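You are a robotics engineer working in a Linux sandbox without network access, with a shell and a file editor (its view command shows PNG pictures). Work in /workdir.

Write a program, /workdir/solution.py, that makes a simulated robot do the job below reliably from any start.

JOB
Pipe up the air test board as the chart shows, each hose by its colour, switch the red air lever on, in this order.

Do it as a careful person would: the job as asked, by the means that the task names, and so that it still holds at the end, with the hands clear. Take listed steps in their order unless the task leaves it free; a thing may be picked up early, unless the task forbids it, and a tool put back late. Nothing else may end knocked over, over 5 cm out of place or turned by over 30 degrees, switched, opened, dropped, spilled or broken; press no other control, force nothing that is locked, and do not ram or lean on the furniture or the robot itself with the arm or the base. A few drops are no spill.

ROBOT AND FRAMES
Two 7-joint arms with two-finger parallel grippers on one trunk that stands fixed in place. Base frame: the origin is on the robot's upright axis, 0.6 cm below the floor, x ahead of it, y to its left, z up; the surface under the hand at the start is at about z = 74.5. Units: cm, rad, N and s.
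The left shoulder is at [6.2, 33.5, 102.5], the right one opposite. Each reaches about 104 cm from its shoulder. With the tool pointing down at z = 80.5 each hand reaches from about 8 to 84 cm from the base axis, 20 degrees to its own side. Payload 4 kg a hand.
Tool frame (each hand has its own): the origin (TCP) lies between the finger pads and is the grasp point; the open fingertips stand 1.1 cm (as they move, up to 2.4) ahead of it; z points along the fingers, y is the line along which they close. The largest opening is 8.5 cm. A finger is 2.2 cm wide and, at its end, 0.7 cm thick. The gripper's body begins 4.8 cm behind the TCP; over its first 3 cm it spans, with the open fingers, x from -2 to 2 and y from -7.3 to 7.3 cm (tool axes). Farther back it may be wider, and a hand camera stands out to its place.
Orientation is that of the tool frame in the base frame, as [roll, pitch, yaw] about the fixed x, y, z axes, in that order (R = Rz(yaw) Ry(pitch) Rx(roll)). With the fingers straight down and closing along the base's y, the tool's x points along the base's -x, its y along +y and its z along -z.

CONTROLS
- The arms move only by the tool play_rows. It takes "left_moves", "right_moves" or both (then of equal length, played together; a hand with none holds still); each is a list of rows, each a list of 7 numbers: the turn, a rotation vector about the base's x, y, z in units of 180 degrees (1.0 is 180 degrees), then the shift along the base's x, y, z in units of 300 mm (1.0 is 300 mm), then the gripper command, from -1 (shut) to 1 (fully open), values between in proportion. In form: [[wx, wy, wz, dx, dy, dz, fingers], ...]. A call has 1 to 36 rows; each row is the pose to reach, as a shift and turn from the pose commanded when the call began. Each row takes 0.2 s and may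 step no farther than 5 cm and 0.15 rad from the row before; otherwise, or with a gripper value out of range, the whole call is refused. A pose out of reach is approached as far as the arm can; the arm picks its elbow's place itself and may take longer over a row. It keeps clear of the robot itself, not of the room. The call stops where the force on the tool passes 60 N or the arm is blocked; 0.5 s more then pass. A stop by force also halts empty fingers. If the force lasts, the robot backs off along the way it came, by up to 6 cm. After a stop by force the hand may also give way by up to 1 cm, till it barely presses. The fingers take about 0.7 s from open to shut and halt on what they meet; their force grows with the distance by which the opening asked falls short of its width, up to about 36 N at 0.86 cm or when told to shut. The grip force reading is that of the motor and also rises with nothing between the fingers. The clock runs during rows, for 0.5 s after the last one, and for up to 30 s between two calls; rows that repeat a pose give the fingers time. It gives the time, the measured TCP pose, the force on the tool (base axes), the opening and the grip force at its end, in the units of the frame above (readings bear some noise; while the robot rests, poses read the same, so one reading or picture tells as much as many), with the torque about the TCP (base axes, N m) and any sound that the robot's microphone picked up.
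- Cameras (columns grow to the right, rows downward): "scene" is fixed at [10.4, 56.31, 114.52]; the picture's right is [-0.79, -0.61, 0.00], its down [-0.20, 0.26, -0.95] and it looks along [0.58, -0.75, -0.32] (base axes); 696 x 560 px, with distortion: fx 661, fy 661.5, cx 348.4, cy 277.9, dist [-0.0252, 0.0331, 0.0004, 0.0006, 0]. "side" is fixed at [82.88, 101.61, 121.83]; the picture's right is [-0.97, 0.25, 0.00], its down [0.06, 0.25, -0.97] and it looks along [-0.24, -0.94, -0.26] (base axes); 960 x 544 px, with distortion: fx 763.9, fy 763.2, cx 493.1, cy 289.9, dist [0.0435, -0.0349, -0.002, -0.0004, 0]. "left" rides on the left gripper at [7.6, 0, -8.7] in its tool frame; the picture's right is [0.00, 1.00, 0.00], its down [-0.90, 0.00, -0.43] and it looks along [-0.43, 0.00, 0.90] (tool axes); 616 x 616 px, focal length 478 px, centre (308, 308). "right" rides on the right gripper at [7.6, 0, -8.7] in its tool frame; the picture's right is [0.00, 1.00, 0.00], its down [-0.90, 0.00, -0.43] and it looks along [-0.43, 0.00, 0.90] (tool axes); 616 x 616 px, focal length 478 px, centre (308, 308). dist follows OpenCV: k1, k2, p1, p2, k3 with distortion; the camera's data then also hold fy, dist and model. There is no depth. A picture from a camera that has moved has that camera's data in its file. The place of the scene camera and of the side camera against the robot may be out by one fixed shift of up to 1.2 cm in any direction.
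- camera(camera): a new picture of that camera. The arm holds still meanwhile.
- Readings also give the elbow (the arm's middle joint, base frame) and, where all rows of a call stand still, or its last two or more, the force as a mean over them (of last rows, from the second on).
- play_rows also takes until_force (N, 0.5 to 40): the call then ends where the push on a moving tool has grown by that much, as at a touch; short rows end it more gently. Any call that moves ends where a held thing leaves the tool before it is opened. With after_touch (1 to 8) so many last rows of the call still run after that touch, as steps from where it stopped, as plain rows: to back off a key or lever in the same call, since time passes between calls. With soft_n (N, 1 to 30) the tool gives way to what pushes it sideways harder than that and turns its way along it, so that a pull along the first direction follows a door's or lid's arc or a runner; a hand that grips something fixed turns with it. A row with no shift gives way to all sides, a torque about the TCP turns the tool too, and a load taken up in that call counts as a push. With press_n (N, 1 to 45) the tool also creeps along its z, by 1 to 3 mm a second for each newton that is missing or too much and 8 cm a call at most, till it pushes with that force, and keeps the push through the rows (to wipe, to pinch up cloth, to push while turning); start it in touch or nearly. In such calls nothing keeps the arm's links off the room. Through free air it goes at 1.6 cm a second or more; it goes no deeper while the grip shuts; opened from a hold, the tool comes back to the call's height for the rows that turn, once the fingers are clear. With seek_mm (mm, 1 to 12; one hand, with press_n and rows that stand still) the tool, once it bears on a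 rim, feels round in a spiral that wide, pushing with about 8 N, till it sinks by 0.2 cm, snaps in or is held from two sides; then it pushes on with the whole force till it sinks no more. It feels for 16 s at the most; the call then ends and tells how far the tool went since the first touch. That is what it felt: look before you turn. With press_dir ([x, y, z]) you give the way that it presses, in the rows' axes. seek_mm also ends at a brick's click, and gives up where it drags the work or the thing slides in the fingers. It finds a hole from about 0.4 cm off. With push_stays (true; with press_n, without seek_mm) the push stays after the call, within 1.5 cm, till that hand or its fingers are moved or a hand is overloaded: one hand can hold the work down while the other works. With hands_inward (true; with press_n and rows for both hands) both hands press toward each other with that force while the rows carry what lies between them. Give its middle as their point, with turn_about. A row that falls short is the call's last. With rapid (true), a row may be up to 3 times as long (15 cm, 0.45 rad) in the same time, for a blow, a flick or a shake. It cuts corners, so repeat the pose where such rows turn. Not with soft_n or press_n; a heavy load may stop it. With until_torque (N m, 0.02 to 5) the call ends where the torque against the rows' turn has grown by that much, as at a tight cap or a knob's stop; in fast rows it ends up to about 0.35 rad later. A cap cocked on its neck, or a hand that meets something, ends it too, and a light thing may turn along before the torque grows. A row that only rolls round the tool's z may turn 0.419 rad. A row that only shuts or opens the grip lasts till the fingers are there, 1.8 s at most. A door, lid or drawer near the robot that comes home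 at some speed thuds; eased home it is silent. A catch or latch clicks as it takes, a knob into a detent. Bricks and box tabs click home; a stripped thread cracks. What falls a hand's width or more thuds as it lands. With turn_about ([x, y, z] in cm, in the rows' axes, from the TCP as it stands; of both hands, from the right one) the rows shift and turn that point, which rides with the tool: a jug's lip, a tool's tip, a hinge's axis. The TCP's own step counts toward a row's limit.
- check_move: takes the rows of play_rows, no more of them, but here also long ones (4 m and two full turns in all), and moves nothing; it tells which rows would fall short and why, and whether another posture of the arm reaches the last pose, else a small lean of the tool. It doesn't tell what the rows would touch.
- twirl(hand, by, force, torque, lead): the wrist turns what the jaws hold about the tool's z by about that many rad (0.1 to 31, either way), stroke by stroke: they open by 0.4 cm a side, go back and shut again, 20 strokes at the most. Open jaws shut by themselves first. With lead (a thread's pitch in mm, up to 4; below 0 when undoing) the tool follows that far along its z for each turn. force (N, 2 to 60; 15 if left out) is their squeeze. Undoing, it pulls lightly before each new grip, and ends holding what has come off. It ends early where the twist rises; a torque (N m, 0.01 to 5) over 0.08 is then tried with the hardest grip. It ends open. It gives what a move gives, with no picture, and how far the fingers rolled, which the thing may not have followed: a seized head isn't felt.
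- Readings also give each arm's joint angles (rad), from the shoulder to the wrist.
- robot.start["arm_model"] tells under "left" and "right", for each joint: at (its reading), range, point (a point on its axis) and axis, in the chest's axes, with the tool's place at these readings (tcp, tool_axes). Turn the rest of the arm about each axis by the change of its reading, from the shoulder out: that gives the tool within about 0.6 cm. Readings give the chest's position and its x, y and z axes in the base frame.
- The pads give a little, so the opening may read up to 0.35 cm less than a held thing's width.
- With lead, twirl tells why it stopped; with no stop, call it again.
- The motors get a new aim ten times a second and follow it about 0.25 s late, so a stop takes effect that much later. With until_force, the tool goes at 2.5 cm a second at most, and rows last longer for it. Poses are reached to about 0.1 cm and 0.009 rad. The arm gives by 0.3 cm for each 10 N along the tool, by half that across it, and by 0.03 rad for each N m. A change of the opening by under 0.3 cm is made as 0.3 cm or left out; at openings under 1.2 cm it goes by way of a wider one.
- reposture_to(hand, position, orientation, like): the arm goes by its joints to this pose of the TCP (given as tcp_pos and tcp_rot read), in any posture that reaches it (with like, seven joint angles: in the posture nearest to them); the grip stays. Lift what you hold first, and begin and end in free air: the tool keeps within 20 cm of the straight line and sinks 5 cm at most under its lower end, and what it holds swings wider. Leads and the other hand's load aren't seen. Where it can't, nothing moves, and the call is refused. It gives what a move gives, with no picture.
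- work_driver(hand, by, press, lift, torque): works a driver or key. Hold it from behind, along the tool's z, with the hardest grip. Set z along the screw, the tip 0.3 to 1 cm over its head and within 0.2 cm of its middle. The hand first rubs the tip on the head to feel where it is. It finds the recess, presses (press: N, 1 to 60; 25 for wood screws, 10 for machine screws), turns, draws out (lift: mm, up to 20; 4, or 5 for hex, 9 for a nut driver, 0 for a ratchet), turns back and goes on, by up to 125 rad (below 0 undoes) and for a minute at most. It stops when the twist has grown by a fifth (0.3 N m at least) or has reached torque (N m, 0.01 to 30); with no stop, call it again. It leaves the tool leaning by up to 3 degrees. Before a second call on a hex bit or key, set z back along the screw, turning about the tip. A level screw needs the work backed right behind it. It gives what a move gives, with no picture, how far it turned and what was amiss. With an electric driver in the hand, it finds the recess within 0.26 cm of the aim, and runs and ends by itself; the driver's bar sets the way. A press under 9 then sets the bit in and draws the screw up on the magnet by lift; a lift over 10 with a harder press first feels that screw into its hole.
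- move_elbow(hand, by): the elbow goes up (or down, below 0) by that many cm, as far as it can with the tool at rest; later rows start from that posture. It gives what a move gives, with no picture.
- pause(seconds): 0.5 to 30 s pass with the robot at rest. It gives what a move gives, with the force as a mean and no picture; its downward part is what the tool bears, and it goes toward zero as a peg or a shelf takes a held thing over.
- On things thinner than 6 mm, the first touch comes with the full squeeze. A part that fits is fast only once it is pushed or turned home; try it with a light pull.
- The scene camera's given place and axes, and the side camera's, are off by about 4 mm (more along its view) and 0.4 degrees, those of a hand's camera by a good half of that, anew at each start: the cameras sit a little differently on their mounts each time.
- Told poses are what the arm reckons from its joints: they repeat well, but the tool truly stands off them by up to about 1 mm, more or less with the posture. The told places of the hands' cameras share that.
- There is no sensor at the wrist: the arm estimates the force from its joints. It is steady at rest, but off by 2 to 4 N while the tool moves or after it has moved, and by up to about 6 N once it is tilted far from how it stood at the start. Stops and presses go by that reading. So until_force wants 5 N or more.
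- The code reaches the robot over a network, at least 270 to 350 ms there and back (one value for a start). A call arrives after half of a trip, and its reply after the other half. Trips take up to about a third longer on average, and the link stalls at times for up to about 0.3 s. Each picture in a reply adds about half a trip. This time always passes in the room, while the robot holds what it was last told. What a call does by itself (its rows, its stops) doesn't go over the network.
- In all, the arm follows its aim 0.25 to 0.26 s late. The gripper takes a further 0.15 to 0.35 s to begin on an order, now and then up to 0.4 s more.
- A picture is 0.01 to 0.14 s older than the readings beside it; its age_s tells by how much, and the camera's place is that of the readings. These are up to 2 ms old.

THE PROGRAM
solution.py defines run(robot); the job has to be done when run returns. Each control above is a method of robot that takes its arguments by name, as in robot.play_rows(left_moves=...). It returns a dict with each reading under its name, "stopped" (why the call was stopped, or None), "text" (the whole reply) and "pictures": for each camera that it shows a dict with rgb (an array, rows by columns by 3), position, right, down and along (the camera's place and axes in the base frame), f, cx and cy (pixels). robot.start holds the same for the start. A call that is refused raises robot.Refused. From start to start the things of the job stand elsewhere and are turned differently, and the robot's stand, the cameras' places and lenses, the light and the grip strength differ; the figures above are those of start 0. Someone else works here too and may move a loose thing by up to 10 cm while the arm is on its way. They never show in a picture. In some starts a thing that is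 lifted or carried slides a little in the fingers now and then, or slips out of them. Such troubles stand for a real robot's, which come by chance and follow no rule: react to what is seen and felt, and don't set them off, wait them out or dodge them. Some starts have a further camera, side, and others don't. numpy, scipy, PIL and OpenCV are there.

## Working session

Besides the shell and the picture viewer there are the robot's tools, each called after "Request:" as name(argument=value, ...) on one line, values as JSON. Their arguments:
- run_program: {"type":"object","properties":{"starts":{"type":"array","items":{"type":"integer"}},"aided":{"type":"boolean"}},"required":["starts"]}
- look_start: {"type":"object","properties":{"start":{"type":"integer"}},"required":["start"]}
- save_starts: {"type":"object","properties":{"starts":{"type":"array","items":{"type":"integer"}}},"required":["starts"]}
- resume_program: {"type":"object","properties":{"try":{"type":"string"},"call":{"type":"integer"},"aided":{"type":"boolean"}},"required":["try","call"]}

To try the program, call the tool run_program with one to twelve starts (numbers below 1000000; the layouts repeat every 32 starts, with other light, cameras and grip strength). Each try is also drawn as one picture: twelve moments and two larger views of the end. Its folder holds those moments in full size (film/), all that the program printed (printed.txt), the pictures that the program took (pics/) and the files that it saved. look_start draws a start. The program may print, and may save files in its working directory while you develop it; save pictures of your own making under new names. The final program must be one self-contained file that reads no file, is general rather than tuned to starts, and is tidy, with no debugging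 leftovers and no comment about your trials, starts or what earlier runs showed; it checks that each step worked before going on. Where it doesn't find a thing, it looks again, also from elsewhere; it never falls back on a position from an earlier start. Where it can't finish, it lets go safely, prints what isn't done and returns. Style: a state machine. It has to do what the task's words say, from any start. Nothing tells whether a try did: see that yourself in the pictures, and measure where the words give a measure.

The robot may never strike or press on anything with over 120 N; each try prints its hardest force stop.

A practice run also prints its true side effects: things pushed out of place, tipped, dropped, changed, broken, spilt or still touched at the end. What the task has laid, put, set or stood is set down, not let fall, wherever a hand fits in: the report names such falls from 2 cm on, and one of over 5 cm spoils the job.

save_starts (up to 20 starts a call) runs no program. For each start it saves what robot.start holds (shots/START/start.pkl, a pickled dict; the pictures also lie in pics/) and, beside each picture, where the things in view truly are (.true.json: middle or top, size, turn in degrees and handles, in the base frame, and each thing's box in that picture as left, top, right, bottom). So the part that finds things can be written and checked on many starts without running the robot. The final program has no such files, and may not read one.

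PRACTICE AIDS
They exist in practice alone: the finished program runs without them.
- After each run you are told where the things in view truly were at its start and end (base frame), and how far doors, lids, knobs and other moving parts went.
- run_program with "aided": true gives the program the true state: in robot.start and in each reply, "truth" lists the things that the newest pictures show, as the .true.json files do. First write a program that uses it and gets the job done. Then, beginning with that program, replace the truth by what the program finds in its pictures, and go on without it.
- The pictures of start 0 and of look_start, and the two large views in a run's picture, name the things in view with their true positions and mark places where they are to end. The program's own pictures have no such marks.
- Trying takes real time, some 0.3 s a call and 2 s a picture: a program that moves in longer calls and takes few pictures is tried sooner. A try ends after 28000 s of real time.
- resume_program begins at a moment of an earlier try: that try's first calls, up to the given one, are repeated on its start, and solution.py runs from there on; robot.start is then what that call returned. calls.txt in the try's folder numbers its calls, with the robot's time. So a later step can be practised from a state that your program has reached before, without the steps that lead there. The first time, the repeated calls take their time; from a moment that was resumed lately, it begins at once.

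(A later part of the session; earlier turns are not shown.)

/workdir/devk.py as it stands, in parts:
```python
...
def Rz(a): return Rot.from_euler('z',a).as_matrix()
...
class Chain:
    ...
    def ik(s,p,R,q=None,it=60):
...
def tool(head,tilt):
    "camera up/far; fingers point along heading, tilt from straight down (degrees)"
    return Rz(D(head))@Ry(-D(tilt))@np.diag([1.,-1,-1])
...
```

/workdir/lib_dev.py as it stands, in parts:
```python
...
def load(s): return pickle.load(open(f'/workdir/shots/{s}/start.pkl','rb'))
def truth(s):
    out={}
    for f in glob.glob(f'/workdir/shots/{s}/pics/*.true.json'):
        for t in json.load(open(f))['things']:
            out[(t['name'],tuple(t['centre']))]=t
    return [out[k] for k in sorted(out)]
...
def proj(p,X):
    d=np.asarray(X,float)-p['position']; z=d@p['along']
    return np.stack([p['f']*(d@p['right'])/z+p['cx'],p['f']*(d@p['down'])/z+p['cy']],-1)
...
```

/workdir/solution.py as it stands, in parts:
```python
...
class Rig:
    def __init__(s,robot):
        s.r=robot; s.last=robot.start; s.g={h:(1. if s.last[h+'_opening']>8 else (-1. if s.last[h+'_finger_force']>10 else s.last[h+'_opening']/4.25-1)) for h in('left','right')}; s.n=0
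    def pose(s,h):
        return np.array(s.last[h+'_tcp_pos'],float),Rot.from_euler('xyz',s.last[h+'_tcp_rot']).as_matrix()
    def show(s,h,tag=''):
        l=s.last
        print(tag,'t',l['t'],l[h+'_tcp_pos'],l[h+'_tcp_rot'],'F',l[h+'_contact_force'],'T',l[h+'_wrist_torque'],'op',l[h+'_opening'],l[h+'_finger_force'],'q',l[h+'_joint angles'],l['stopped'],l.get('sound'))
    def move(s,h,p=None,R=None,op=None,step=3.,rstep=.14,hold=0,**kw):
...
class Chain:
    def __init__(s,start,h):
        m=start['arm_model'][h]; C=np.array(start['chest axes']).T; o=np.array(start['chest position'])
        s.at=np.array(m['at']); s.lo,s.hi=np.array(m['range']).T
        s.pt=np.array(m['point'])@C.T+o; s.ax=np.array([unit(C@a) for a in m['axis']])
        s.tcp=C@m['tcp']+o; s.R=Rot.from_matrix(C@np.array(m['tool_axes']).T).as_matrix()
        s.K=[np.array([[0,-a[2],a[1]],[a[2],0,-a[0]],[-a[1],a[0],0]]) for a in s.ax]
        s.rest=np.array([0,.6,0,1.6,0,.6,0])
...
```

View /workdir/v/a.png

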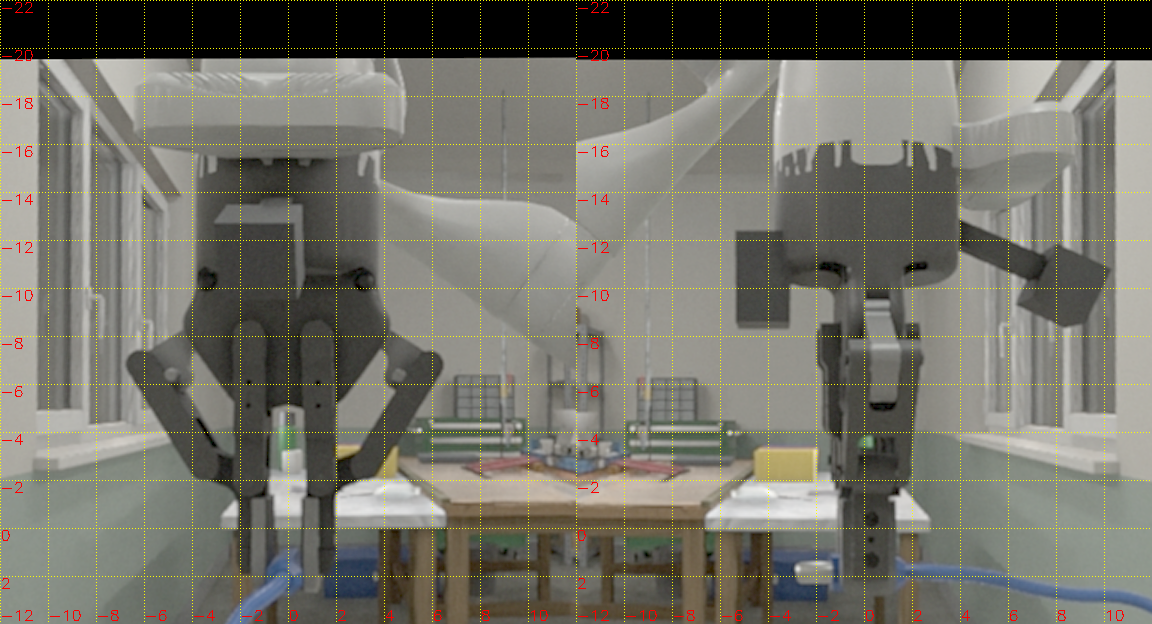

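```bash
cd /workdir
cat > m3.py <<'E'
from lib_dev import *
S={}
for s in range(32):
  d=load(s)
  for c in('left','right'):
    p=d['pictures'][c]; im=cv2.GaussianBlur(p['rgb'],(0,0),1).astype(float)+4
    w=np.median(im[:250].reshape(-1,3),0); S.setdefault('white',[]).append([*np.log(w[[0,2]]/w[1]),w[1]])
    for t in truth(s):
      X=np.array(t['centre'])
      if 'plug' in t['name']:
        a=np.radians(t['yaw']+90); L=[(t['name'],X+.7*np.array([np.cos(a),np.sin(a),0]))]
      elif 'lever' in t['name']:
        e=np.array(t['handles'][0])-t['pivot'];e[2]=0;e/=np.linalg.norm(e);n=np.array([-e[1],e[0],0]);o=np.array(t['pivot'])
        L=[('lever',np.array(t['handles'][0])),('wood',o-10*n-[0,0,3.4]),('brass',o-2*n-e),('ring',o-10.5*n-8*e+.65*n)]
      else: continue
      for nme,X in L:
        u,v=proj(p,X)
        if 5<u<610 and 5<v<(370 if abs(u-308)>150 else 600):
          q=im[int(v),int(u)]/w; S.setdefault(nme,[]).append([*np.log(q[[0,2]]/q[1]),q.max()])
for k,v in S.items(): print(k,len(v),*np.percentile(v,[2,50,98],axis=0).T)
E
python3 m3.py
cat > m4.py <<'E'
from lib_dev import *
from devk import *
d=load(0); ch={h:Chain(d,h) for h in('left','right')}
PORT=dict(A=(0,8.8),B=(0,4.4),P=(0,0),C=(0,-4.4),D=(0,-8.8),AIR=(8,6.8),J1=(8,-6.8),J2=(8,-11.2),R1=(16,4.5),R2=(16,-9.5))
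def track(c,q,p0,R0,p1,R1):
    w=Rot.from_matrix(R1@R0.T).as_rotvec(); m=9
    for s in np.linspace(0,1,20):
        q,e=c.ik(p0+s*(p1-p0),Rot.from_rotvec(s*w).as_matrix()@R0,q,it=5); m=min(m,abs(q[5]))
    return q,e,m
for s in (1,4,11,14):
  L=[t for t in truth(s) if 'lever' in t['name']][0]; h=np.array(L['handles'][0])-L['pivot']; yaw=np.arctan2(h[1],h[0]); O=np.array(L['pivot'])-Rz(yaw)@[8,10.5,0]
  print(s,O,np.degrees(yaw))
  for hand,sg,ports in (('left',-1,[('R1',-80),('B',-15),('D',-20)]),('right',1,[('AIR',80),('R2',80),('J2',80),('A',15)])):
    c=ch[hand]; c.rest=np.array([0,.6,0,1.6,0,-.9,0])
    p0=np.array([41,-sg*3,88.]);R0=tool(sg*70,57)
    q0,e=c.ik(p0,R0,[0,.6,0,2,sg*1.5,-.9,0]); print(' ',hand,q0,round(e,3))
    for n,hd in ports:
      print('    ',n,*[np.round(x,2) for x in track(c,q0,p0,R0,O+Rz(yaw)@[*PORT[n],2.5],tool(hd+np.degrees(yaw),57))])
E
python3 m4.py
```

```text
white 64 [-0.04  0.02  0.1 ] [-0.11 -0.05  0.01] [ 98.   113.5  145.44]
blue hose plug 69 [-0.57 -0.46 -0.08] [0.24 0.64 0.68] [0.72 0.99 1.15]
green hose plug 58 [-0.95 -0.85 -0.64] [-0.61 -0.54 -0.44] [0.6  0.72 0.8 ]
wood 39 [0.24 0.25 0.27] [-0.42 -0.37 -0.35] [0.78 0.9  1.01]
brass 35 [0.16 0.18 0.2 ] [-0.54 -0.51 -0.48] [0.6  0.74 0.83]
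yellow hose plug 99 [0.16 0.24 0.27] [-1.17 -0.96 -0.42] [0.72 1.08 1.21]
black hose plug 52 [-0.02  0.    0.04] [0.02 0.06 0.1 ] [0.27 0.32 0.4 ]
lever 16 [1.09 1.24 1.33] [-0.14 -0.07 -0.03] [0.88 1.   1.08]
ring 50 [-0.06 -0.03  0.02] [0.01 0.32 0.5 ] [0.28 0.78 0.99]
red hose plug 63 [0.86 1.02 1.21] [-0.11 -0.02  0.01] [0.92 1.03 1.14]
1 [ 51.11 -13.07  79.2 ] -1.5911402711945881
  left [ 0.17  0.64 -0.05  2.45  1.03 -0.94 -0.04] 0.0
     R1 [ 0.27  1.11 -0.02  1.25  1.76 -0.88 -0.97] 0.0 0.78
     B [ 1.06  0.88  0.04  2.02 -0.86 -0.81  0.19] 0.0 0.81
     D [ 1.28  0.98  0.23  1.68 -1.14 -0.55  0.43] 0.0 0.55
  right [ 0.17  0.64 -0.05  2.45  1.03 -0.94 -0.04] 0.0
     AIR [ 0.03  0.95  0.01  1.73  1.66 -0.97 -0.55] 0.0 0.9
     R2 [-0.2   1.08  0.13  1.35  1.93 -1.26 -0.75] 0.0 0.93
     J2 [-0.26  0.98  0.14  1.65  1.91 -1.23 -0.53] 0.0 0.94
     A [ 0.77  0.86 -0.09  2.33 -0.62 -1.08  0.03] 0.0 0.94
4 [ 57.84 -30.78  78.  ] -11.003540851749511
  left [ 0.17  0.64 -0.05  2.45  1.03 -0.94 -0.04] 0.0
     R1 [ 0.44  1.83  0.27  0.08  2.04 -1.27 -2.12] 0.62 0.69
     B [ 1.29  1.13  0.5   1.42 -0.99 -0.24  0.27] 0.0 0.24
     D [ 1.52  1.48  1.2   0.98 -1.13  0.33 -0.17] 0.0 0.1
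  right [ 0.17  0.64 -0.05  2.45  1.03 -0.94 -0.04] 0.0
     AIR [-0.24  1.05  0.14  1.49  1.8  -1.17 -0.67] 0.0 0.94
     R2 [-0.47  1.27  0.22  0.91  1.96 -1.48 -0.92] 0.0 0.94
     J2 [-0.5   1.13  0.23  1.27  1.98 -1.44 -0.68] 0.0 0.94
     A [ 0.32  0.9   0.01  2.37 -0.22 -1.12 -0.04] 0.0 0.94
11 [59.85  6.37 77.7 ] 11.003540851749511
  left [ 0.17  0.64 -0.05  2.45  1.03 -0.94 -0.04] 0.0
     R1 [-0.04  1.14  0.09  1.25  1.75 -1.03 -0.89] 0.0 0.9
     B [ 0.66  0.9   0.02  2.21 -0.58 -0.96  0.  ] 0.0 0.94
     D [ 0.91  0.95  0.15  1.91 -0.77 -0.69  0.13] 0.0 0.69
  right [ 0.17  0.64 -0.05  2.45  1.03 -0.94 -0.04] 0.0
     AIR [ 0.34  1.23  0.01  0.99  1.89 -1.   -1.1 ] 0.0 0.79
     R2 [ 0.11  1.49  0.11  0.36  2.   -1.37 -1.37] 0.0 0.86
     J2 [ 0.09  1.23  0.07  1.01  1.96 -1.23 -0.99] 0.0 0.88
     A [ 1.    0.97  0.15  1.79 -0.57 -0.6   0.12] 0.0 0.6
14 [61.08  0.46 79.  ] -9.462322208025627
  left [ 0.17  0.64 -0.05  2.45  1.03 -0.94 -0.04] 0.0
     R1 [ 0.09  1.43  0.11  0.46  2.   -1.36 -1.33] 0.0 0.87
     B [ 0.54  0.87  0.06  2.13 -0.05 -0.85 -0.05] 0.0 0.85
     D [ 0.8   0.9   0.08  1.95 -0.25 -0.7   0.01] 0.0 0.7
  right [ 0.17  0.64 -0.05  2.45  1.03 -0.94 -0.04] 0.0
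     AIR [ 0.23  1.08 -0.04  1.36  1.59 -0.74 -0.88] 0.0 0.73
     R2 [-0.01  1.13  0.09  1.21  1.78 -1.04 -0.96] 0.0 0.88
     J2 [-0.04  1.01  0.05  1.56  1.67 -0.98 -0.69] 0.0 0.9
     A [ 1.13  1.    0.35  1.67 -1.23 -0.49  0.41] 0.0 0.49
```

```bash
cd /workdir
mkdir -p src; cat > src/a_head.py <<'E'
"""Pipe up the air test board as its chart shows, then switch the air lever on.

For each hose the right hand lifts one plug off the table, the left hand takes
the plug that then hangs free, and the right hand takes its plug anew, so that
both are held upright. The left hand plugs into the front row, the right hand
into the port behind. Units are cm, N and degrees; joint angles are in rad.
"""
from collections import namedtuple
from itertools import permutations

import cv2
import numpy as np
from scipy import ndimage
from scipy.optimize import least_squares
from scipy.spatial.transform import Rotation

HANDS = ("left", "right")
UP = np.array([0.0, 0.0, 1.0])
ROUGH_TABLE_Z = 74.5

# The board's frame: origin in the mouth of port P, x toward the chart, y left.
PORTS = {"A": (0, 8.8), "B": (0, 4.4), "P": (0, 0), "C": (0, -4.4), "D": (0, -8.8),
         "AIR": (8, 6.8), "J1": (8, -6.8), "J2": (8, -11.2), "R1": (16, 4.5), "R2": (16, -9.5)}
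PORT_HEIGHT = 4.6
RING_RADII = (0.53, 0.85)

# A plug, measured from its middle toward its steel tip.
TIP, SHOULDER, HEEL, NECK = 2.2, 0.8, -1.75, -2.2
PLUG_RADIUS, NECK_RADIUS, HOSE_RADIUS = 0.72, 0.48, 0.31


class Setback(Exception):
    """A step did not have the result that it should have."""


# ---------------------------------------------------------------- geometry

Plug = namedtuple("Plug", "middle axis")


class Pose(namedtuple("Pose", "p R")):
    """A frame: its origin, and its axes as the columns of a matrix."""

    def to_base(self, points):
        return np.asarray(points, float) @ self.R.T + self.p

    def to_local(self, points):
        return (np.asarray(points, float) - self.p) @ self.R

    def shifted(self, by):
        return Pose(self.p + by, self.R)


def unit(vector):
    return np.asarray(vector, float) / np.linalg.norm(vector)


def square_to(vector, axis):
    """The direction of the part of `vector` that is square to `axis`."""
    return unit(vector - (vector @ axis) * axis)


def turn(axis, degrees):
    return Rotation.from_rotvec(np.radians(degrees) * np.asarray(axis, float)).as_matrix()


def level(heading):
    """The level direction that lies `heading` degrees left of straight ahead."""
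    return turn(UP, heading)[:, 0]


def heading_of(vector):
    return np.degrees(np.arctan2(vector[1], vector[0]))


def wrapped(degrees):
    return (degrees + 180) % 360 - 180


def angle_between(a, b):
    return np.degrees(np.arccos(np.clip(a @ b, -1, 1)))


def rotation_between(start, end):
    return Rotation.from_matrix(end @ start.T).as_rotvec()


def tool_axes(heading, tilt):
    """Fingers raised by `tilt` from straight down toward `heading`, camera on top."""
    return turn(UP, heading) @ turn([0, -1, 0], tilt) @ np.diag([1.0, -1.0, -1.0])


def grid(*ranges):
    """All points that combine the given coordinates, one point a row."""
    return np.stack(np.meshgrid(*ranges, indexing="ij"), -1).reshape(-1, len(ranges)).astype(float)


E
cat > src/b_view.py <<'E'
# ---------------------------------------------------------------- pictures

CAMERA_PLACE = np.array([7.6, 0.0, -8.7])
CAMERA_SIGHT = np.array([-0.433, 0.0, 0.901])
LOOK_DOWN = 25.7  # the tool's tilt at which its camera looks straight down


def viewpoint(target, distance, heading, tilt):
    """The tool pose from which the hand's camera has `target` in mid picture."""
    axes = tool_axes(heading, tilt)
    return Pose(np.asarray(target, float) - axes @ (CAMERA_PLACE + distance * CAMERA_SIGHT), axes)


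def fingertip_reach(opening):
    """How far the fingertips stand ahead of the TCP; they swing on an arc."""
    return np.sqrt(5.7 ** 2 - (opening / 2 - 0.6) ** 2) - 3.3


def gripper_parts(opening):
    """Corner points, in the tool frame, of convex parts that enclose a gripper."""
    gap, end = opening / 2, fingertip_reach(opening)
    parts = [grid((-2, 2), (-4, 4), (-4.8, -6.5))]
    for side in (-1, 1):
        parts.append(np.vstack([grid((-1.2, 1.2), (side * gap, side * (gap + 0.9)), (end,)),
                                grid((-1.2, 1.2), (side * gap, side * (gap + 1.5)), (end - 1.2, end - 3.8))]))
        parts.append(np.vstack([grid((-2, 2), (side * gap, side * (gap + 3.1)), (end - 3.7,)),
                                grid((-2, 2), (side * 0.5, side * 7.3), (-6.0,))]))
    return parts


def ramp(value, start, end):
    return np.clip((value - start) / (end - start), 0, 1)


def sample(image, pixels, outside=0.0):
    """Values of a one-channel image at (column, row) places."""
    return ndimage.map_coordinates(image, [pixels[..., 1], pixels[..., 0]], order=1, cval=outside)


def peaks(image, least, apart):
    """Row and column of the local maxima above `least`, the highest first."""
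    places = np.argwhere((image >= ndimage.maximum_filter(image, apart)) & (image > least))
    kept = []
    for place in places[np.argsort(-image[tuple(places.T)])][:400]:
        if not kept or np.abs(np.array(kept) - place).max(axis=1).min() > apart / 2:
            kept.append(place)
    return kept


class View:
    """A hand camera's picture, with its geometry and its colours."""

    def __init__(self, picture, hand, grippers, mount, cast=None):
        self.hand = hand
        self.rgb = picture["rgb"].astype(np.float32) + 4
        self.focal = picture["f"]
        self.centre = np.array([picture["cx"], picture["cy"]]) - 0.5
        self.told = Pose(np.array(picture["position"]),
                         np.array([picture["right"], picture["down"], picture["along"]]).T)
        self.remount(mount)
        self.clear = 1 - self.cover([pose.to_base(part) for pose, opening in grippers
                                     for part in gripper_parts(opening)], 4)
        smooth = cv2.GaussianBlur(self.rgb, (0, 0), 1.0)
        tint = np.log(smooth[..., ::2] / smooth[..., 1:2])
        self.cast = self.colour_cast(tint) if cast is None else cast
        self.red, self.blue = np.moveaxis(tint - self.cast, -1, 0)
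        grey = (np.hypot(self.red, self.blue) < 0.12) & (self.clear > 0)
        self.light = smooth[..., 1] / np.percentile(smooth[..., 1][grey] if grey.any() else smooth, 60)

    def colour_cast(self, tint):
        """The tint that grey things have in this picture."""
        tints, cast = tint[self.clear > 0][::7], np.zeros(2, np.float32)
        for spread in (0.3, 0.12):
            near = np.linalg.norm(tints - cast, axis=1) < spread
            cast = np.median(tints[near], axis=0) if near.any() else cast
        return cast

    def remount(self, mount):
        """Correct the told camera pose by a shift and a turn in its own axes."""
        self.eye = Pose(self.told.to_base(mount[:3]), self.told.R @ Rotation.from_rotvec(mount[3:]).as_matrix())

    def depth(self, points):
        return np.maximum((points - self.eye.p) @ self.eye.R[:, 2], 0.5)

    def project(self, points):
        return self.eye.to_local(points)[..., :2] * self.focal / self.depth(points)[..., None] + self.centre

    def at(self, image, points, outside=0.0):
        """Values of one of this view's images where the given points show."""
        return sample(image, self.project(points), outside)

    def cover(self, solids, margin):
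        """The mask of what convex solids, given by their corners, hide."""
        mask = np.zeros(self.rgb.shape[:2], np.uint8)
        for corners in solids:
            if self.depth(corners).max() > 1:
                cv2.fillConvexPoly(mask, cv2.convexHull(self.project(corners).astype(np.int32)), 1)
        return cv2.dilate(mask, np.ones((2 * margin + 1,) * 2, np.uint8)).astype(np.float32)

    def colour(self, name):
        """From 0 to 1, how much each pixel looks like a hose of that colour."""
        red, blue = self.red, self.blue
        if name == "blue":
            like = ramp(blue - red, 0.25, 0.65) * ramp(blue, 0.05, 0.2)
        elif name == "green":
            like = ramp(-red - blue, 0.3, 0.8) * ramp(-red, 0.1, 0.25) * ramp(-blue, 0.03, 0.15)
        elif name == "red":
            like = ramp(red, 0.3, 0.6) * ramp(red + blue, 0.1, 0.3)
        elif name == "yellow":
            like = ramp(-blue - red, 0.2, 0.45) * ramp(red, -0.02, 0.08)
        else:
            like = ramp(-self.light, -0.62, -0.46) * ramp(-np.hypot(red, blue), -0.36, -0.22)
        return (like * self.clear).astype(np.float32)


class Sheet:
    """A rectangle in the x-y plane of a frame, onto which pictures are laid out."""

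    def __init__(self, frame, x_range, y_range, step):
        xs, ys = np.arange(*x_range, step), np.arange(*y_range, step)
        self.step = step
        self.points = frame.to_base(grid(xs, ys, (0,))).reshape(len(xs), len(ys), 3)

    def annulus(self, inner, outer):
        """A filter that averages between two radii."""
        span = np.arange(-int(outer / self.step) - 1, int(outer / self.step) + 2)
        radius = np.hypot(*np.meshgrid(span, span)) * self.step
        weight = ramp(np.minimum(radius - inner, outer - radius), -self.step / 2, self.step / 2)
        return (weight / weight.sum()).astype(np.float32)

    def mean_between(self, image, inner, outer):
        return cv2.filter2D(image, -1, self.annulus(inner, outer))


def level_sheet(middle, half_width, step):
    span = (-half_width, half_width + step / 2)
    return Sheet(Pose(np.asarray(middle, float), np.eye(3)), span, span, step)


E
cat > src/c_board.py <<'E'
# ---------------------------------------------------------------- the board

def port_place(board, name):
    return board.to_base([*PORTS[name], 0])


def ring_response(view, sheet):
    """How much each place of a level sheet looks like the middle of a port's blue ring."""
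    blue = view.at(np.clip(np.minimum(view.blue, view.blue - view.red), 0, 0.6) * view.clear, sheet.points)
    inner, outer = RING_RADII
    return sheet.mean_between(blue, inner, outer) - sheet.mean_between(blue, outer + 0.05, outer + 0.35)


def spot_board(view, around):
    """The board's rough frame from the pattern of its rings, or None."""
    sheet = level_sheet(around, 32, 0.12)
    rings = np.array([sheet.points[tuple(place)] for place in peaks(ring_response(view, sheet), 0.06, 19)[:24]])
    if len(rings) < 8:
        return None
    seen = rings[:, 0] + 1j * rings[:, 1]
    layout = np.array([complex(*place) for place in PORTS.values()])
    best, frame = 7.0, None
    for a, b in permutations(seen, 2):
        for c, d in ((layout[0], layout[4]), (layout[8], layout[9]), (layout[5], layout[7])):
            gain = (b - a) / (d - c)
            if abs(abs(gain) - 1) > 0.08:
                continue
            misses = np.abs((a + gain * (layout - c))[:, None] - seen).min(axis=1)
            score = ramp(-misses, -1.0, -0.2).sum()
            if score > best:
                origin = a - gain * c
                sight = np.array([origin.real, origin.imag, around[2]]) - view.eye.p
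                best, frame = score, Pose(view.eye.p + sight / abs(gain), turn(UP, np.degrees(np.angle(gain))))
    return frame


def find_ring(view, near, reach):
    """The middle of a ring that shows whole within `reach` of a place, or None."""
    sheet = level_sheet(near, reach + 1.3, 0.05)
    response = ring_response(view, sheet)
    response[np.linalg.norm(sheet.points - near, axis=-1) > reach] = 0
    if response.max() < 0.08:
        return None
    weight = np.maximum(response - 0.85 * response.max(), 0)
    middle = np.tensordot(weight, sheet.points, 2) / weight.sum(dtype=float)
    circle = np.array([level(heading) for heading in range(0, 360, 15)])
    blue = view.at(view.blue, middle + np.mean(RING_RADII) * circle)
    whole = blue.min() > 0.35 * np.median(blue) and view.at(view.clear, middle + 1.2 * circle).min() > 0.5
    return middle if whole else None


def survey_board(views, board):
    """Fit the board's frame and both cameras' mounts to the rings seen in `views`."""
    def unpack(x):
        return Pose(board.p + x[:3], turn(UP, x[3]) @ board.R), {"left": x[4:10], "right": x[10:16]}

    def errors(x):
        frame, mounts = unpack(x)
        misses = []
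        for view, (places, pixels) in zip(views, sightings):
            view.remount(mounts[view.hand])
            misses.append((view.project(frame.to_base(places)) - pixels).ravel())
        return np.concatenate(misses + [x[4:] / np.tile([0.2, 0.2, 0.3, 0.004, 0.004, 0.004], 2)])

    x = np.zeros(16)
    for reach in (1.8, 0.5):
        sightings = []
        for view in views:
            rings = {name: find_ring(view, port_place(unpack(x)[0], name), reach) for name in PORTS}
            names = [name for name in PORTS if rings[name] is not None]
            if len(names) < 3:
                raise Setback("too few of the board's ports show")
            sightings.append(([[*PORTS[name], 0] for name in names],
                              view.project(np.array([rings[name] for name in names]))))
        x = least_squares(errors, x, loss="soft_l1", x_scale="jac").x
        misfit = np.median(np.abs(errors(x)))
    if misfit > 1.5:
        raise Setback("the views of the board disagree")
    return unpack(x)


E
cat > src/d_plug.py <<'E'
# ---------------------------------------------------------------- plugs

def plug_frame(plug, toward):
    """A frame in the plug's middle, with z along its axis and x on the side of `toward`."""
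    x = square_to(toward, plug.axis)
    return Pose(plug.middle, np.column_stack([x, np.cross(plug.axis, x), plug.axis]))


def plug_outline(view, frame):
    """Points on the outline of a plug's body, in its frame, and the outline's normals in the picture."""
    circle = np.array([level(heading) for heading in range(0, 360, 15)])
    body = np.vstack([radius * circle + along * UP for along, radius in
                      ((SHOULDER, PLUG_RADIUS), (HEEL, PLUG_RADIUS), (NECK, NECK_RADIUS))])
    pixels = view.project(frame.to_base(body))
    hull = cv2.convexHull(pixels.astype(np.float32), returnPoints=False).ravel()
    points, normals = [], []
    for a, b in zip(hull, np.roll(hull, -1)):
        normal = unit((pixels[b] - pixels[a])[::-1] * [1, -1])
        normal *= np.sign(normal @ (pixels[a] - pixels.mean(axis=0)))
        count = max(1, round(np.linalg.norm(body[b] - body[a]) / 0.18))
        points += [body[a] + (body[b] - body[a]) * (i + 0.5) / count for i in range(count)]
        normals += [normal] * count
    return np.array(points), np.array(normals)


def find_edges(view, like, pixels, normals, reach):
    """Where the colour `like` ends along each normal, and whether it clearly does."""
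    steps = np.arange(-reach - 4, reach + 4.01, 0.5)
    lines = pixels[:, None] + steps[:, None] * normals[:, None]
    fall = ndimage.correlate1d(sample(like, lines), np.r_[np.ones(8), 0, -np.ones(8)] / 8, mode="nearest")
    rough = np.argmax(fall * (1 - 0.4 * (steps / (reach + 4)) ** 2), axis=1)
    slope = sum(ndimage.gaussian_filter1d(sample(view.rgb[..., k], lines), 1.6, order=1) ** 2 for k in range(3))
    slope = (slope * (np.abs(steps - steps[rough, None]) <= 2.5)) ** 2 + 1e-9
    edges = pixels + (slope @ steps / slope.sum(axis=1))[:, None] * normals
    clear = sample(view.clear, edges + 3 * normals) > 0.9
    return edges, clear & (fall[np.arange(len(rough)), rough] > 0.45)


def fit_plug(views, colour, guess, slack=(3.0, 3.0, 3.0), lean=40.0):
    """Fit a plug's outline to pictures; also gives the share of the outline that is borne out.

    `slack` (along the base's axes) and `lean` tell how far off the guess may be.
    """
    def placed(x):
        return Pose(start.p + x[:3], start.R @ Rotation.from_rotvec([x[3], x[4], 0]).as_matrix())

    def errors(x):
        frame = placed(x)
        misses = [np.sum((view.project(frame.to_base(points)) - edges) * normals, axis=1)
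                  for view, (points, normals, edges) in zip(views, matches)]
        return np.concatenate(misses + [2 * x[:3] / slack, 2 * x[3:] / np.radians(lean)])

    start = plug_frame(guess, views[0].eye.p - guess.middle)
    likes = [view.colour(colour) for view in views]
    x = np.zeros(5)
    for reach in (0.6, 0.4, 0.25, 0.15, 0.12):
        matches, counts = [], []
        for view, like in zip(views, likes):
            points, normals = plug_outline(view, placed(x))
            edges, found = find_edges(view, like, view.project(placed(x).to_base(points)), normals,
                                      reach * view.focal / view.depth(guess.middle))
            matches.append((points[found], normals[found], edges[found]))
            counts.append(len(points))
        x = least_squares(errors, x, loss="soft_l1" if reach > 0.3 else "cauchy", max_nfev=15).x
    misses = np.split(np.abs(errors(x)), np.cumsum([len(match[0]) for match in matches]))
    shares = [np.sum(miss < 0.8 + 0.04 * view.focal / view.depth(guess.middle)) / count
              for view, miss, count in zip(views, misses, counts)]
    return Plug(placed(x).p, placed(x).R[:, 2]), min(shares)


def thickness(like):
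    """For each pixel of a colour, its distance from that colour's border; highlights are filled in."""
    mask = cv2.morphologyEx((like > 0.5).astype(np.uint8), cv2.MORPH_CLOSE, np.ones((3, 3), np.uint8))
    return cv2.distanceTransform(mask, cv2.DIST_L2, 5)


def find_free_plug(views, colour, expected, reach=9.0, lean=60.0):
    """The plug that several views show within `reach` and `lean` of an expected one, or None."""
    def girth(points):
        radii = [view.at(image, points) * view.depth(points) / view.focal for view, image in zip(views, images)]
        return np.where(np.max(radii, axis=0) < 1.05, np.min(radii, axis=0), 0)

    images = [thickness(view.colour(colour)) for view in views]
    span = np.arange(-reach, reach, 0.3)
    places = (expected.middle + grid(span, span, span)).reshape(3 * (len(span),) + (3,))
    frame = plug_frame(expected, views[0].eye.p - expected.middle)
    swings = grid(np.arange(-lean, lean + 1, 10), np.arange(-lean, lean + 1, 10), (0,))
    axes = Rotation.from_rotvec(np.radians(swings[np.linalg.norm(swings, axis=1) <= lean])).apply(UP) @ frame.R.T
    best, found = 0.5, None
    for peak in peaks(girth(places), 0.45, 9)[:4]:
        middles = places[tuple(peak)] + np.arange(-0.4, 1.5, 0.3)[:, None, None] * axes
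        score = (sum(girth(middles + along * axes) for along in (-1.5, -1.0, -0.5, 0.0, 0.4))
                 + 2 * np.minimum(girth(middles - 3.0 * axes), 0.2) - 2 * girth(middles + 1.8 * axes))
        shift, swing = np.unravel_index(np.argmax(score), score.shape)
        plug, share = fit_plug(views, colour, Plug(middles[shift, swing], axes[swing]))
        if share > best and angle_between(plug.axis, expected.axis) < lean:
            best, found = share, plug
    return found


def find_lying_plugs(view, colour, around, hidden):
    """The plugs of a colour that lie at the height of `around`, the likeliest first."""
    like = view.colour(colour) * (1 - hidden)
    sheet = level_sheet(around, 0.8 * view.depth(around), 0.1)
    radius = thickness(view.at(like, sheet.points)) * sheet.step
    body = grid(np.arange(-1.6, 0.61, 0.2), (-0.5, -0.25, 0, 0.25, 0.5), (0,))
    hose = grid((-2.5, -2.8, -3.1), (-0.1, 0.1), (0,))
    flanks = np.vstack([grid(np.arange(-1.6, 0.7, 0.3), (-1.0, 1.0), (0,)), grid((-2.5, -2.9), (-0.7, 0.7), (0,))])
    ahead = grid((1.15, 1.5, 2.0, 2.6), (-0.55, 0, 0.55), (0,))
    turns = Rotation.from_euler("z", np.arange(0, 360, 8), degrees=True).as_matrix()
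    shifts = grid(np.arange(-0.3, 1.4, 0.2), (0,), (0,))
    found = []
    for peak in [peak for peak in peaks(radius, 0.5, 15) if radius[tuple(peak)] < 1.6][:12]:
        place = sheet.points[tuple(peak)]
        score = sum(weight * view.at(like, place + np.einsum("tij,spj->tspi", turns, shifts[:, None] + part)).mean(-1)
                    for part, weight in ((body, 0.7), (hose, 0.3), (flanks, -0.5), (ahead, -0.5)))
        way, shift = np.unravel_index(np.argmax(score), score.shape)
        if score[way, shift] > 0.55:
            guess = Plug(place + turns[way] @ shifts[shift], turns[way][:, 0])
            plug, share = fit_plug([view], colour, guess, slack=(1, 1, 0.05), lean=8)
            found.append((share + score[way, shift], Plug(plug.middle, square_to(plug.axis, UP))))
    plugs = []
    for merit, plug in sorted(found, key=lambda entry: -entry[0]):
        if merit > 1.15 and all(np.linalg.norm(plug.middle - other.middle) > 1.3 for other in plugs):
            plugs.append(plug)
    return plugs


E
cat > src/e_arms.py <<'E'
# ---------------------------------------------------------------- the arms

class Chain:
    """One arm's kinematics, used to choose its postures."""

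    def __init__(self, start, hand):
        model = start["arm_model"][hand]
        chest = Pose(np.array(start["chest position"]), np.array(start["chest axes"]).T)
        self.zero = np.array(model["at"])
        self.low, self.high = np.array(model["range"]).T
        self.points = chest.to_base(model["point"])
        self.axes = np.array([unit(chest.R @ axis) for axis in model["axis"]])
        self.tool = Pose(chest.to_base(model["tcp"]), chest.R @ np.array(model["tool_axes"]).T)
        self.shoulder = self.points[1]
        self.hand_length = np.linalg.norm(self.tool.p - self.points[5])
        self.length = sum(np.linalg.norm(self.points[i + 2] - self.points[i]) for i in (1, 3))

    def bearing(self, point):
        return heading_of(point - self.shoulder)

    def spare_reach(self, pose):
        """How much farther from the shoulder the wrist could be."""
        return self.length - np.linalg.norm(pose.to_base([0, 0, -self.hand_length]) - self.shoulder)

    def forward(self, joints):
        """The tool's pose and its Jacobian, with lengths in units of 30 cm."""
        turns = Rotation.from_rotvec(self.axes * (joints - self.zero)[:, None]).as_matrix()
        link, points, axes = Pose(np.zeros(3), np.eye(3)), [], []
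        for point, axis, spin in zip(self.points, self.axes, turns):
            points.append(link.to_base(point))
            axes.append(link.R @ axis)
            link = Pose(points[-1] - link.R @ spin @ point, link.R @ spin)
        tool = Pose(link.to_base(self.tool.p), link.R @ self.tool.R)
        return tool, np.vstack([np.cross(axes, tool.p - np.array(points)).T / 30, np.array(axes).T])

    def posture(self, pose, wrist):
        """Joint angles for a pose, elbow up and wrist bent to the side `wrist` (1 or -1), or None."""
        rest = np.array([0, 0.6, 0, 1.6, 0, 0.9 * wrist, 0])
        pull = np.array([0.02, 0.05, 0.5, 0.05, 0.06, 0.03, 0.04])
        low, high = self.low + 0.1, self.high - 0.1
        (low if wrist > 0 else high)[5] = 0.0
        for forearm, roll in ((0, 0), (-1, 2), (1, -2), (1.5, 0), (-1.5, 0)):
            joints = rest + [0, 0, 0, 0, forearm, 0, roll]
            for step in range(45):
                tool, jacobian = self.forward(joints)
                error = np.r_[(pose.p - tool.p) / 30, rotation_between(tool.R, pose.R)]
                inverse = jacobian.T @ np.linalg.inv(jacobian @ jacobian.T + 1e-3 * np.eye(6))
                drift = pull * (rest - joints) * (step < 25)
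                change = drift + inverse @ (error - jacobian @ drift)
                joints = np.clip(joints + change / max(1, np.abs(change).max() / 0.4), low, high)
            if np.linalg.norm(error) < 0.01:
                return joints
        return None


class Rig:
    """The robot's two arms, grippers and hand cameras."""

    def __init__(self, robot):
        self.robot = robot
        self.reading = robot.start
        self.chains = {hand: Chain(robot.start, hand) for hand in HANDS}
        self.jaws = {hand: 1.0 for hand in HANDS}
        self.mounts = {hand: np.zeros(6) for hand in HANDS}
        self.casts = {}

    def pose(self, hand):
        return Pose(np.array(self.reading[hand + "_tcp_pos"]),
                    Rotation.from_euler("xyz", self.reading[hand + "_tcp_rot"]).as_matrix())

    def force(self, hand):
        return np.array(self.reading[hand + "_contact_force"])

    def opening(self, hand):
        return self.reading[hand + "_opening"]

    def look(self, hand):
        picture = self.robot.camera(camera=hand)["pictures"][hand]
        grippers = [(self.pose(each), self.opening(each)) for each in HANDS]
        view = View(picture, hand, grippers, self.mounts[hand], self.casts.get(hand))
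        self.casts[hand] = view.cast
        return view

    def wait(self, seconds):
        self.reading = self.robot.pause(seconds=seconds)

    def row(self, hand, spin=(0, 0, 0), shift=(0, 0, 0)):
        return [*(np.asarray(spin) / np.pi).tolist(), *(np.asarray(shift) / 30).tolist(), self.jaws[hand]]

    def play(self, rows, **options):
        """Play rows, given by hand; tells why they were stopped, if they were."""
        self.reading = self.robot.play_rows(**{hand + "_moves": rows[hand] for hand in rows}, **options)
        return self.reading["stopped"]

    def grip(self, hand, opening):
        """Set the opening (0 grips hard) and give the opening that results."""
        self.jaws[hand] = float(np.clip(opening / 4.25 - 1, -1, 1))
        self.play({hand: [self.row(hand)] * 3})
        return self.opening(hand)

    def nudge(self, hand, shift, step=0.4, **options):
        """Shift the hand's aim along a short straight line."""
        count = int(np.clip(np.ceil(np.linalg.norm(shift) / step), 1, 36))
        return self.play({hand: [self.row(hand, shift=shift * (i + 1) / count) for i in range(count)]}, **options)

    def follow(self, ways, step=2.5, **options):
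        """Lead hands through equally many poses each, on straight lines, and check that they arrive."""
        tracks = {hand: [self.pose(hand)] for hand in ways}
        for goals in zip(*ways.values()):
            legs = [(track, track[-1], goal.p - track[-1].p, rotation_between(track[-1].R, goal.R))
                    for track, goal in zip(tracks.values(), goals)]
            count = int(1 + max(max(np.linalg.norm(shift) / step, np.linalg.norm(spin) / 0.11)
                                for _, _, shift, spin in legs))
            for track, start, shift, spin in legs:
                track += [Pose(start.p + part * shift, Rotation.from_rotvec(part * spin).as_matrix() @ start.R)
                          for part in np.arange(1, count + 1) / count]
        for first in range(0, max(map(len, tracks.values())) - 1, 36):
            stopped = self.play({hand: [self.row(hand, rotation_between(track[first].R, pose.R),
                                                 pose.p - track[first].p) for pose in track[first + 1:first + 37]]
                                 for hand, track in tracks.items()}, **options)
            if stopped:
                raise Setback(f"a move was stopped ({stopped})")
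        for hand, way in ways.items():
            if not self.is_at(hand, way[-1]):
                raise Setback(f"the {hand} hand fell short of its aim")

    def move(self, hand, *poses, **options):
        self.follow({hand: poses}, **options)

    def is_at(self, hand, pose, within=0.7):
        now = self.pose(hand)
        return np.linalg.norm(pose.p - now.p) < within and np.linalg.norm(rotation_between(now.R, pose.R)) < 0.07

    def settle(self, hand, pose):
        """Take out what is left of the error after a move."""
        for _ in range(2):
            if not self.is_at(hand, pose, within=0.05):
                self.move(hand, pose)

    def swing(self, hand, pose, wrist=1):
        """Go through free air to a pose, by the joints, into a posture with room to work."""
        joints = self.chains[hand].posture(pose, wrist)
        if joints is None:
            raise Setback(f"a pose is out of the {hand} hand's reach")
        try:
            self.reading = self.robot.reposture_to(
                hand=hand, position=pose.p.tolist(), like=joints.tolist(),
                orientation=Rotation.from_matrix(pose.R).as_euler("xyz").tolist())
        except self.robot.Refused:
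            self.move(hand, pose)
        if not self.is_at(hand, pose):
            raise Setback(f"the {hand} arm did not reach its posture")


E
cat > dbg.py <<'E'

# ---- debug harness
import pickle, time
np.set_printoptions(precision=2,suppress=True,linewidth=200)
class Spy:
    def __init__(s,r): s.r=r; s.start=r.start; s.Refused=r.Refused; s.n=0; s.truth=r.start.get('truth'); s.verbose=True
    def __getattr__(s,k):
        f=getattr(s.r,k)
        def g(**kw):
            s.n+=1
            try: r=f(**kw)
            except s.r.Refused as e:
                print('  #%d REFUSED'%s.n,k,e); raise
            s.truth=r.get('truth',s.truth)
            if k=='camera': s.pic=r['pictures'][kw['camera']]
            elif 't' in r:
                for h in HANDS:
                    if h+'_moves' in kw or kw.get('hand')==h:
                        extra={a:b for a,b in r.items() if not a.startswith(('left_','right_','chest','left joints','right joints')) and a not in('t','text','truth','pictures') and b}
                        print('  #%d %s t%.0f %s'%(s.n,k[:4],r['t'],h[0]),r[h+'_tcp_pos'],'F',r[h+'_contact_force'],'op',r[h+'_opening'],'q',np.array(r[h+'_joint angles']),extra or '')
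            return r
        return g
_look=Rig.look; _cnt=[0]
def look(self,hand):
    v=_look(self,hand); p=dict(self.robot.pic); p['rgb']=cv2.imencode('.png',p['rgb'])[1]
    pickle.dump(dict(pic=p,hand=hand,grippers=[(tuple(self.pose(h)),self.opening(h)) for h in HANDS],mount=self.mounts[hand],cast=v.cast,truth=self.robot.truth,call=self.robot.n),open('v%03d.pkl'%_cnt[0],'wb'))
    print('  #%d view %d %s'%(self.robot.n,_cnt[0],hand)); _cnt[0]+=1
    return v
Rig.look=look
def snap(rig,c='scene'):
    rig.robot.camera(camera=c); p=rig.robot.pic; p['poses']={h:tuple(rig.pose(h)) for h in HANDS}
    pickle.dump(p,open('p%03d.pkl'%rig.robot.n,'wb'))
def tplugs(rig,c): return [(np.array(t['centre']),t.get('yaw'),t.get('tilt')) for t in (rig.robot.truth or []) if t['name']==c+' hose plug']
E
cat >> lib_dev.py <<'E'
def rdir(run): return glob.glob(f'/workdir/runs/{run:03d}_*')[0]
def view(run,i):
    import core
    d=pickle.load(open(rdir(run)+'/v%03d.pkl'%i,'rb')); p=d['pic']; p['rgb']=cv2.imdecode(p['rgb'],1)
    v=core.View(p,d['hand'],[(core.Pose(*a),b) for a,b in d['grippers']],d['mount'],d['cast']); v.d=d; v.im=p['rgb']; v.tool=core.Pose(*d['grippers'][core.HANDS.index(d['hand'])][0]); return v
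E
cat > build.sh <<'E'
cd /workdir; cat src/*.py > core.py
if [ -n "$1" ]; then cat core.py dbg.py $1 > solution.py; else cp core.py solution.py; fi
python3 -c "import ast;ast.parse(open('solution.py').read())"
E
cat > e1.py <<'E'
GT=57; GZ=1.2; GA=-1.05
def grasp(plug,ahead):
    f=square_to(ahead,plug.axis); s,c=np.sin(np.radians(GT)),np.cos(np.radians(GT))
    z=c*plug.axis+s*f; x=-s*plug.axis+c*f
    return Pose(plug.middle+GA*plug.axis-GZ*z,np.column_stack([x,np.cross(z,x),z]))
def take(rig,hand,col,exp,ahead,wrist):
    g=grasp(exp,ahead); V=[]
    for k,(dy,back) in enumerate(((-5,12),(5,12))):
        R=turn(exp.axis,dy*3)
        p=Pose(exp.middle+R@(g.to_base([-3,0,-back])-exp.middle),R@g.R)
        rig.swing(hand,p,wrist) if k==0 else rig.move(hand,p)
        V.append(rig.look(hand))
    t=time.process_time(); pl=find_free_plug(V,col,exp); print('free',pl,exp,tplugs(rig,col),time.process_time()-t)
    g=grasp(pl,ahead); rig.grip(hand,3.6); f=square_to(ahead,pl.axis)
    rig.move(hand,g.shifted(-4.5*f)); V.append(rig.look(hand)); pl,sh=fit_plug(V,col,pl); print(pl,sh)
    g=grasp(pl,ahead); rig.move(hand,g,step=1); V.append(rig.look(hand)); p2,sh=fit_plug(V,col,pl); print(p2,sh)
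    rig.settle(hand,g); g=rig.pose(hand); snap(rig,'side')
    rig.grip(hand,0); rig.look(hand); print(tplugs(rig,col))
    return Plug(g.to_local(pl.middle),pl.axis@g.R)
def run(robot):
    rig=Rig(Spy(robot)); col='black'
    rig.move('left',Pose(np.array([42,32,110.]),rig.pose('left').R))
    a=np.array([62,-10,79.1]); rig.swing('right',viewpoint(a,40,20,30)); v=rig.look('right')
    b=spot_board(v,a); print(b); mid=b.to_base([7,-1,0]); V=[]
    for hd,tl,d in((10,30,30),(45,40,28),(80,57,27)):
        rig.swing('right',viewpoint(mid,d,hd,tl)); V.append(rig.look('right'))
    rig.swing('right',viewpoint(b.to_base([32,0,7]),42,heading_of(b.R[:,0])+20,70)); rig.look('right')
    rig.swing('right',Pose(np.array([42,-50,105.]),tool_axes(0,25)))
    rig.swing('left',Pose(np.array([45,15,105.]),tool_axes(-50,57)),-1); rig.look('left')
    for hd,tl,d in((-70,55,28),(-40,72,28),(-5,57,27)):
        rig.swing('left',viewpoint(mid,d,hd,tl),-1); V.append(rig.look('left'))
    rig.swing('left',viewpoint(b.to_base([32,0,7]),36,heading_of(b.R[:,0]),80),-1); rig.look('left')
    t=time.process_time(); b,rig.mounts=survey_board(V,b); print(b,rig.mounts,time.process_time()-t)
    T=b.p[2]-PORT_HEIGHT
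    rig.swing('left',Pose(np.array([42,20,100.]),tool_axes(-70,57)),-1)
    a=b.to_base([4,-30,-PORT_HEIGHT+.7]); rig.swing('right',viewpoint(a,40,0,LOOK_DOWN)); v=rig.look('right')
    P=find_lying_plugs(v,col,a,0*v.clear); print(P,tplugs(rig,col))
    pl=min(P[:2],key=lambda p:p.middle[1]); R=tool_axes(heading_of(-pl.axis),0)
    rig.grip('right',2.8); g=Pose(pl.middle-.5*pl.axis+1.9*UP,R); rig.move('right',g.shifted(5*UP)); v2=rig.look('right')
    pl,sh=fit_plug([v,v2],col,pl); print(pl,sh)
    g=Pose(pl.middle-.5*pl.axis+1.9*UP,R); rig.move('right',g,step=1); rig.grip('right',0)
    S=Pose(np.array([38,-15,T+26]),tool_axes(65,0))
    rig.move('right',g.shifted(23*UP),S)
    exp=Plug(S.to_base([5.2,-4.6,17.5]),S.R@[-.6,0,.8])
    rig.grip('left',6)
    hl=take(rig,'left',col,exp,turn(-exp.axis,-22.5)@S.R[:,1],-1)
    L=Pose(np.array([35,-10,T+18]),tool_axes(-40,GT))
    rig.follow({'left':[L],'right':[Pose(L.p+14*level(-25)+4*UP,S.R)]}); snap(rig,'side')
    rig.grip('right',6); rig.move('right',rig.pose('right').shifted([0,-3,8]),rig.pose('right').shifted([-4,-16,8])); snap(rig,'side'); print(tplugs(rig,col))
    rig.move('left',Pose(L.p,tool_axes(-40,GT-12))); rig.look('left')
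    exp=Plug(L.p+8*level(-20)-7*UP,-UP)
    hr=take(rig,'right',col,exp,level(95),1)
    pickle.dump((tuple(b),rig.mounts,rig.casts,tuple(hl),tuple(hr),robot.start['arm_model']),open('state.pkl','wb'))
    rig.follow({'left':[Pose(np.array([38,-10,T+12]),tool_axes(-45,GT))],'right':[Pose(np.array([42,-19,T+12]),tool_axes(90,GT))]}); rig.look('left'); rig.look('right'); snap(rig,'side')
    print(tplugs(rig,col),rig.pose('left').to_base(hl.middle),rig.pose('right').to_base(hr.middle))
E
sh build.sh e1.py; python3 -c "
from lib_dev import *
from core import *
import time
for s in range(0,8):
  d=load(s); T=truth(s)
  class R: start=d
  rig=Rig(R); G=[(rig.pose(h),8.5) for h in HANDS]
  v=View(d['pictures']['right'],'right',G,np.zeros(6)); t=time.time(); b=spot_board(v,np.array([60,-15,79.1])); print(s,b and b.to_base([8,10.5,0]),[x['pivot'] for x in T if 'pivot' in x],time.time()-t)
  for c in('red','black'): print('  ',c,[(p.middle,round(heading_of(-p.axis))) for p in find_lying_plugs(v,c,np.array([55,-25,75]),0*v.clear)])
"
```

```text
0 [61.9  -8.07 79.58] [[62.1, -8.1, 79.2]] 0.06535696983337402
   red [(array([ 61.44, -40.1 ,  75.  ]), 12), (array([71.57, -6.21, 75.  ]), -178), (array([66.95, -5.81, 75.  ]), -13)]
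   black [(array([ 55.25, -50.13,  75.  ]), -27), (array([ 53.86, -30.28,  75.  ]), -4), (array([55.81, -4.68, 75.  ]), -6), (array([ 85.86, -32.04,  75.  ]), 139)]
1 [59.26 -2.91 78.92] [[59.4, -2.8, 79.2]] 0.05680656433105469
   red [(array([ 42.15, -29.07,  75.  ]), 21), (array([ 40.45, -23.72,  75.  ]), 17), (array([ 49.48, -34.46,  75.  ]), 86)]
   black [(array([ 52.25, -25.2 ,  75.  ]), 0), (array([ 60.11, -47.77,  75.  ]), -13), (array([53.39,  0.3 , 75.  ]), -179), (array([ 66.9 , -24.01,  75.  ]), 92), (array([ 78.64, -33.39,  75.  ]), -44)]
2 [69.2   7.22 77.95] [[69.2, 7.0, 77.8]] 0.04763078689575195
   red [(array([ 53.93, -17.53,  75.  ]), 27), (array([ 56.47, -22.35,  75.  ]), 24), (array([ 60.95, -20.68,  75.  ]), -25)]
   black [(array([ 52.66, -30.35,  75.  ]), 41), (array([ 55.98, -34.68,  75.  ]), 42), (array([ 67.42, -15.44,  75.  ]), -171), (array([ 65.05, -15.85,  75.  ]), 9), (array([ 79.73, -12.14,  75.  ]), 104), (array([70.57, -9.19, 75.  ]), -81)]
3 [62.02  9.65 79.81] [[62.7, 9.2, 79.2]] 0.05188417434692383
   red [(array([ 43.89, -13.47,  75.  ]), -10), (array([ 42.86, -19.07,  75.  ]), -10)]
   black [(array([ 55.68, -12.73,  75.  ]), 0), (array([62.47,  7.59, 75.  ]), -97), (array([57.36, 12.92, 75.  ]), 179), (array([ 61.91, -12.9 ,  75.  ]), 94), (array([71.15,  5.38, 75.  ]), -123), (array([ 70.59, -10.83,  75.  ]), 100), (array([61.98, -6.63, 75.  ]), -90), (array([ 83.9 , -13.71,  75.  ]), -38)]
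4 [ 67.86 -22.08  78.17] [[67.7, -22.0, 78.0]] 0.047712087631225586
   red [(array([ 50.54, -54.39,  75.  ]), -21), (array([ 52.35, -49.15,  75.  ]), -19)]
   black [(array([ 57.54, -41.89,  75.  ]), 166), (array([ 55.54, -41.47,  75.  ]), -11), (array([ 59.99, -59.16,  75.  ]), -174), (array([ 70.81, -42.45,  75.  ]), -106)]
5 [65.99  2.24 78.53] [[65.8, 2.0, 78.8]] 0.04982948303222656
   red [(array([ 45.37, -16.71,  75.  ]), -16), (array([ 43.7 , -22.03,  75.  ]), -17)]
   black [(array([ 50.09, -39.38,  75.  ]), -29), (array([ 47.54, -44.34,  75.  ]), -30), (array([ 58.44, -18.91,  75.  ]), 174), (array([ 57.07, -18.78,  75.  ]), -8), (array([61.11,  6.41, 75.  ]), 176), (array([59.05,  6.18, 75.  ]), -1), (array([ 84.19, -16.07,  75.  ]), 33)]
6 [60.95 -3.22 79.19] [[61.2, -3.4, 79.1]] 0.048380374908447266
   red [(array([ 50.57, -32.96,  75.  ]), 0), (array([ 50.63, -38.6 ,  75.  ]), -1)]
   black [(array([ 54.79, -25.28,  75.  ]), 179), (array([ 52.65, -25.24,  75.  ]), -1), (array([ 42.48, -43.98,  75.  ]), 31), (array([ 45.44, -48.76,  75.  ]), 31), (array([53.23,  0.36, 75.  ]), 3), (array([54.59,  0.62, 75.  ]), -177), (array([ 59.75, -22.74,  75.  ]), 88), (array([ 83.82, -23.61,  75.  ]), 37)]
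7 [61.57  3.7  78.96] [[61.8, 3.8, 78.8]] 0.05057406425476074
   red [(array([ 44.79, -16.59,  75.  ]), -15), (array([ 43.11, -21.94,  75.  ]), -15)]
   black [(array([ 56.81, -36.56,  75.  ]), -28), (array([ 54.26, -41.54,  75.  ]), -29), (array([ 53.55, -18.05,  75.  ]), -2), (array([54.77,  6.97, 75.  ]), -2), (array([ 68.55, -16.91,  75.  ]), 75), (array([ 59.8 , -18.67,  75.  ]), 91), (array([69.28, -1.34, 75.  ]), -128), (array([ 83.82, -27.06,  75.  ]), -40)]
```

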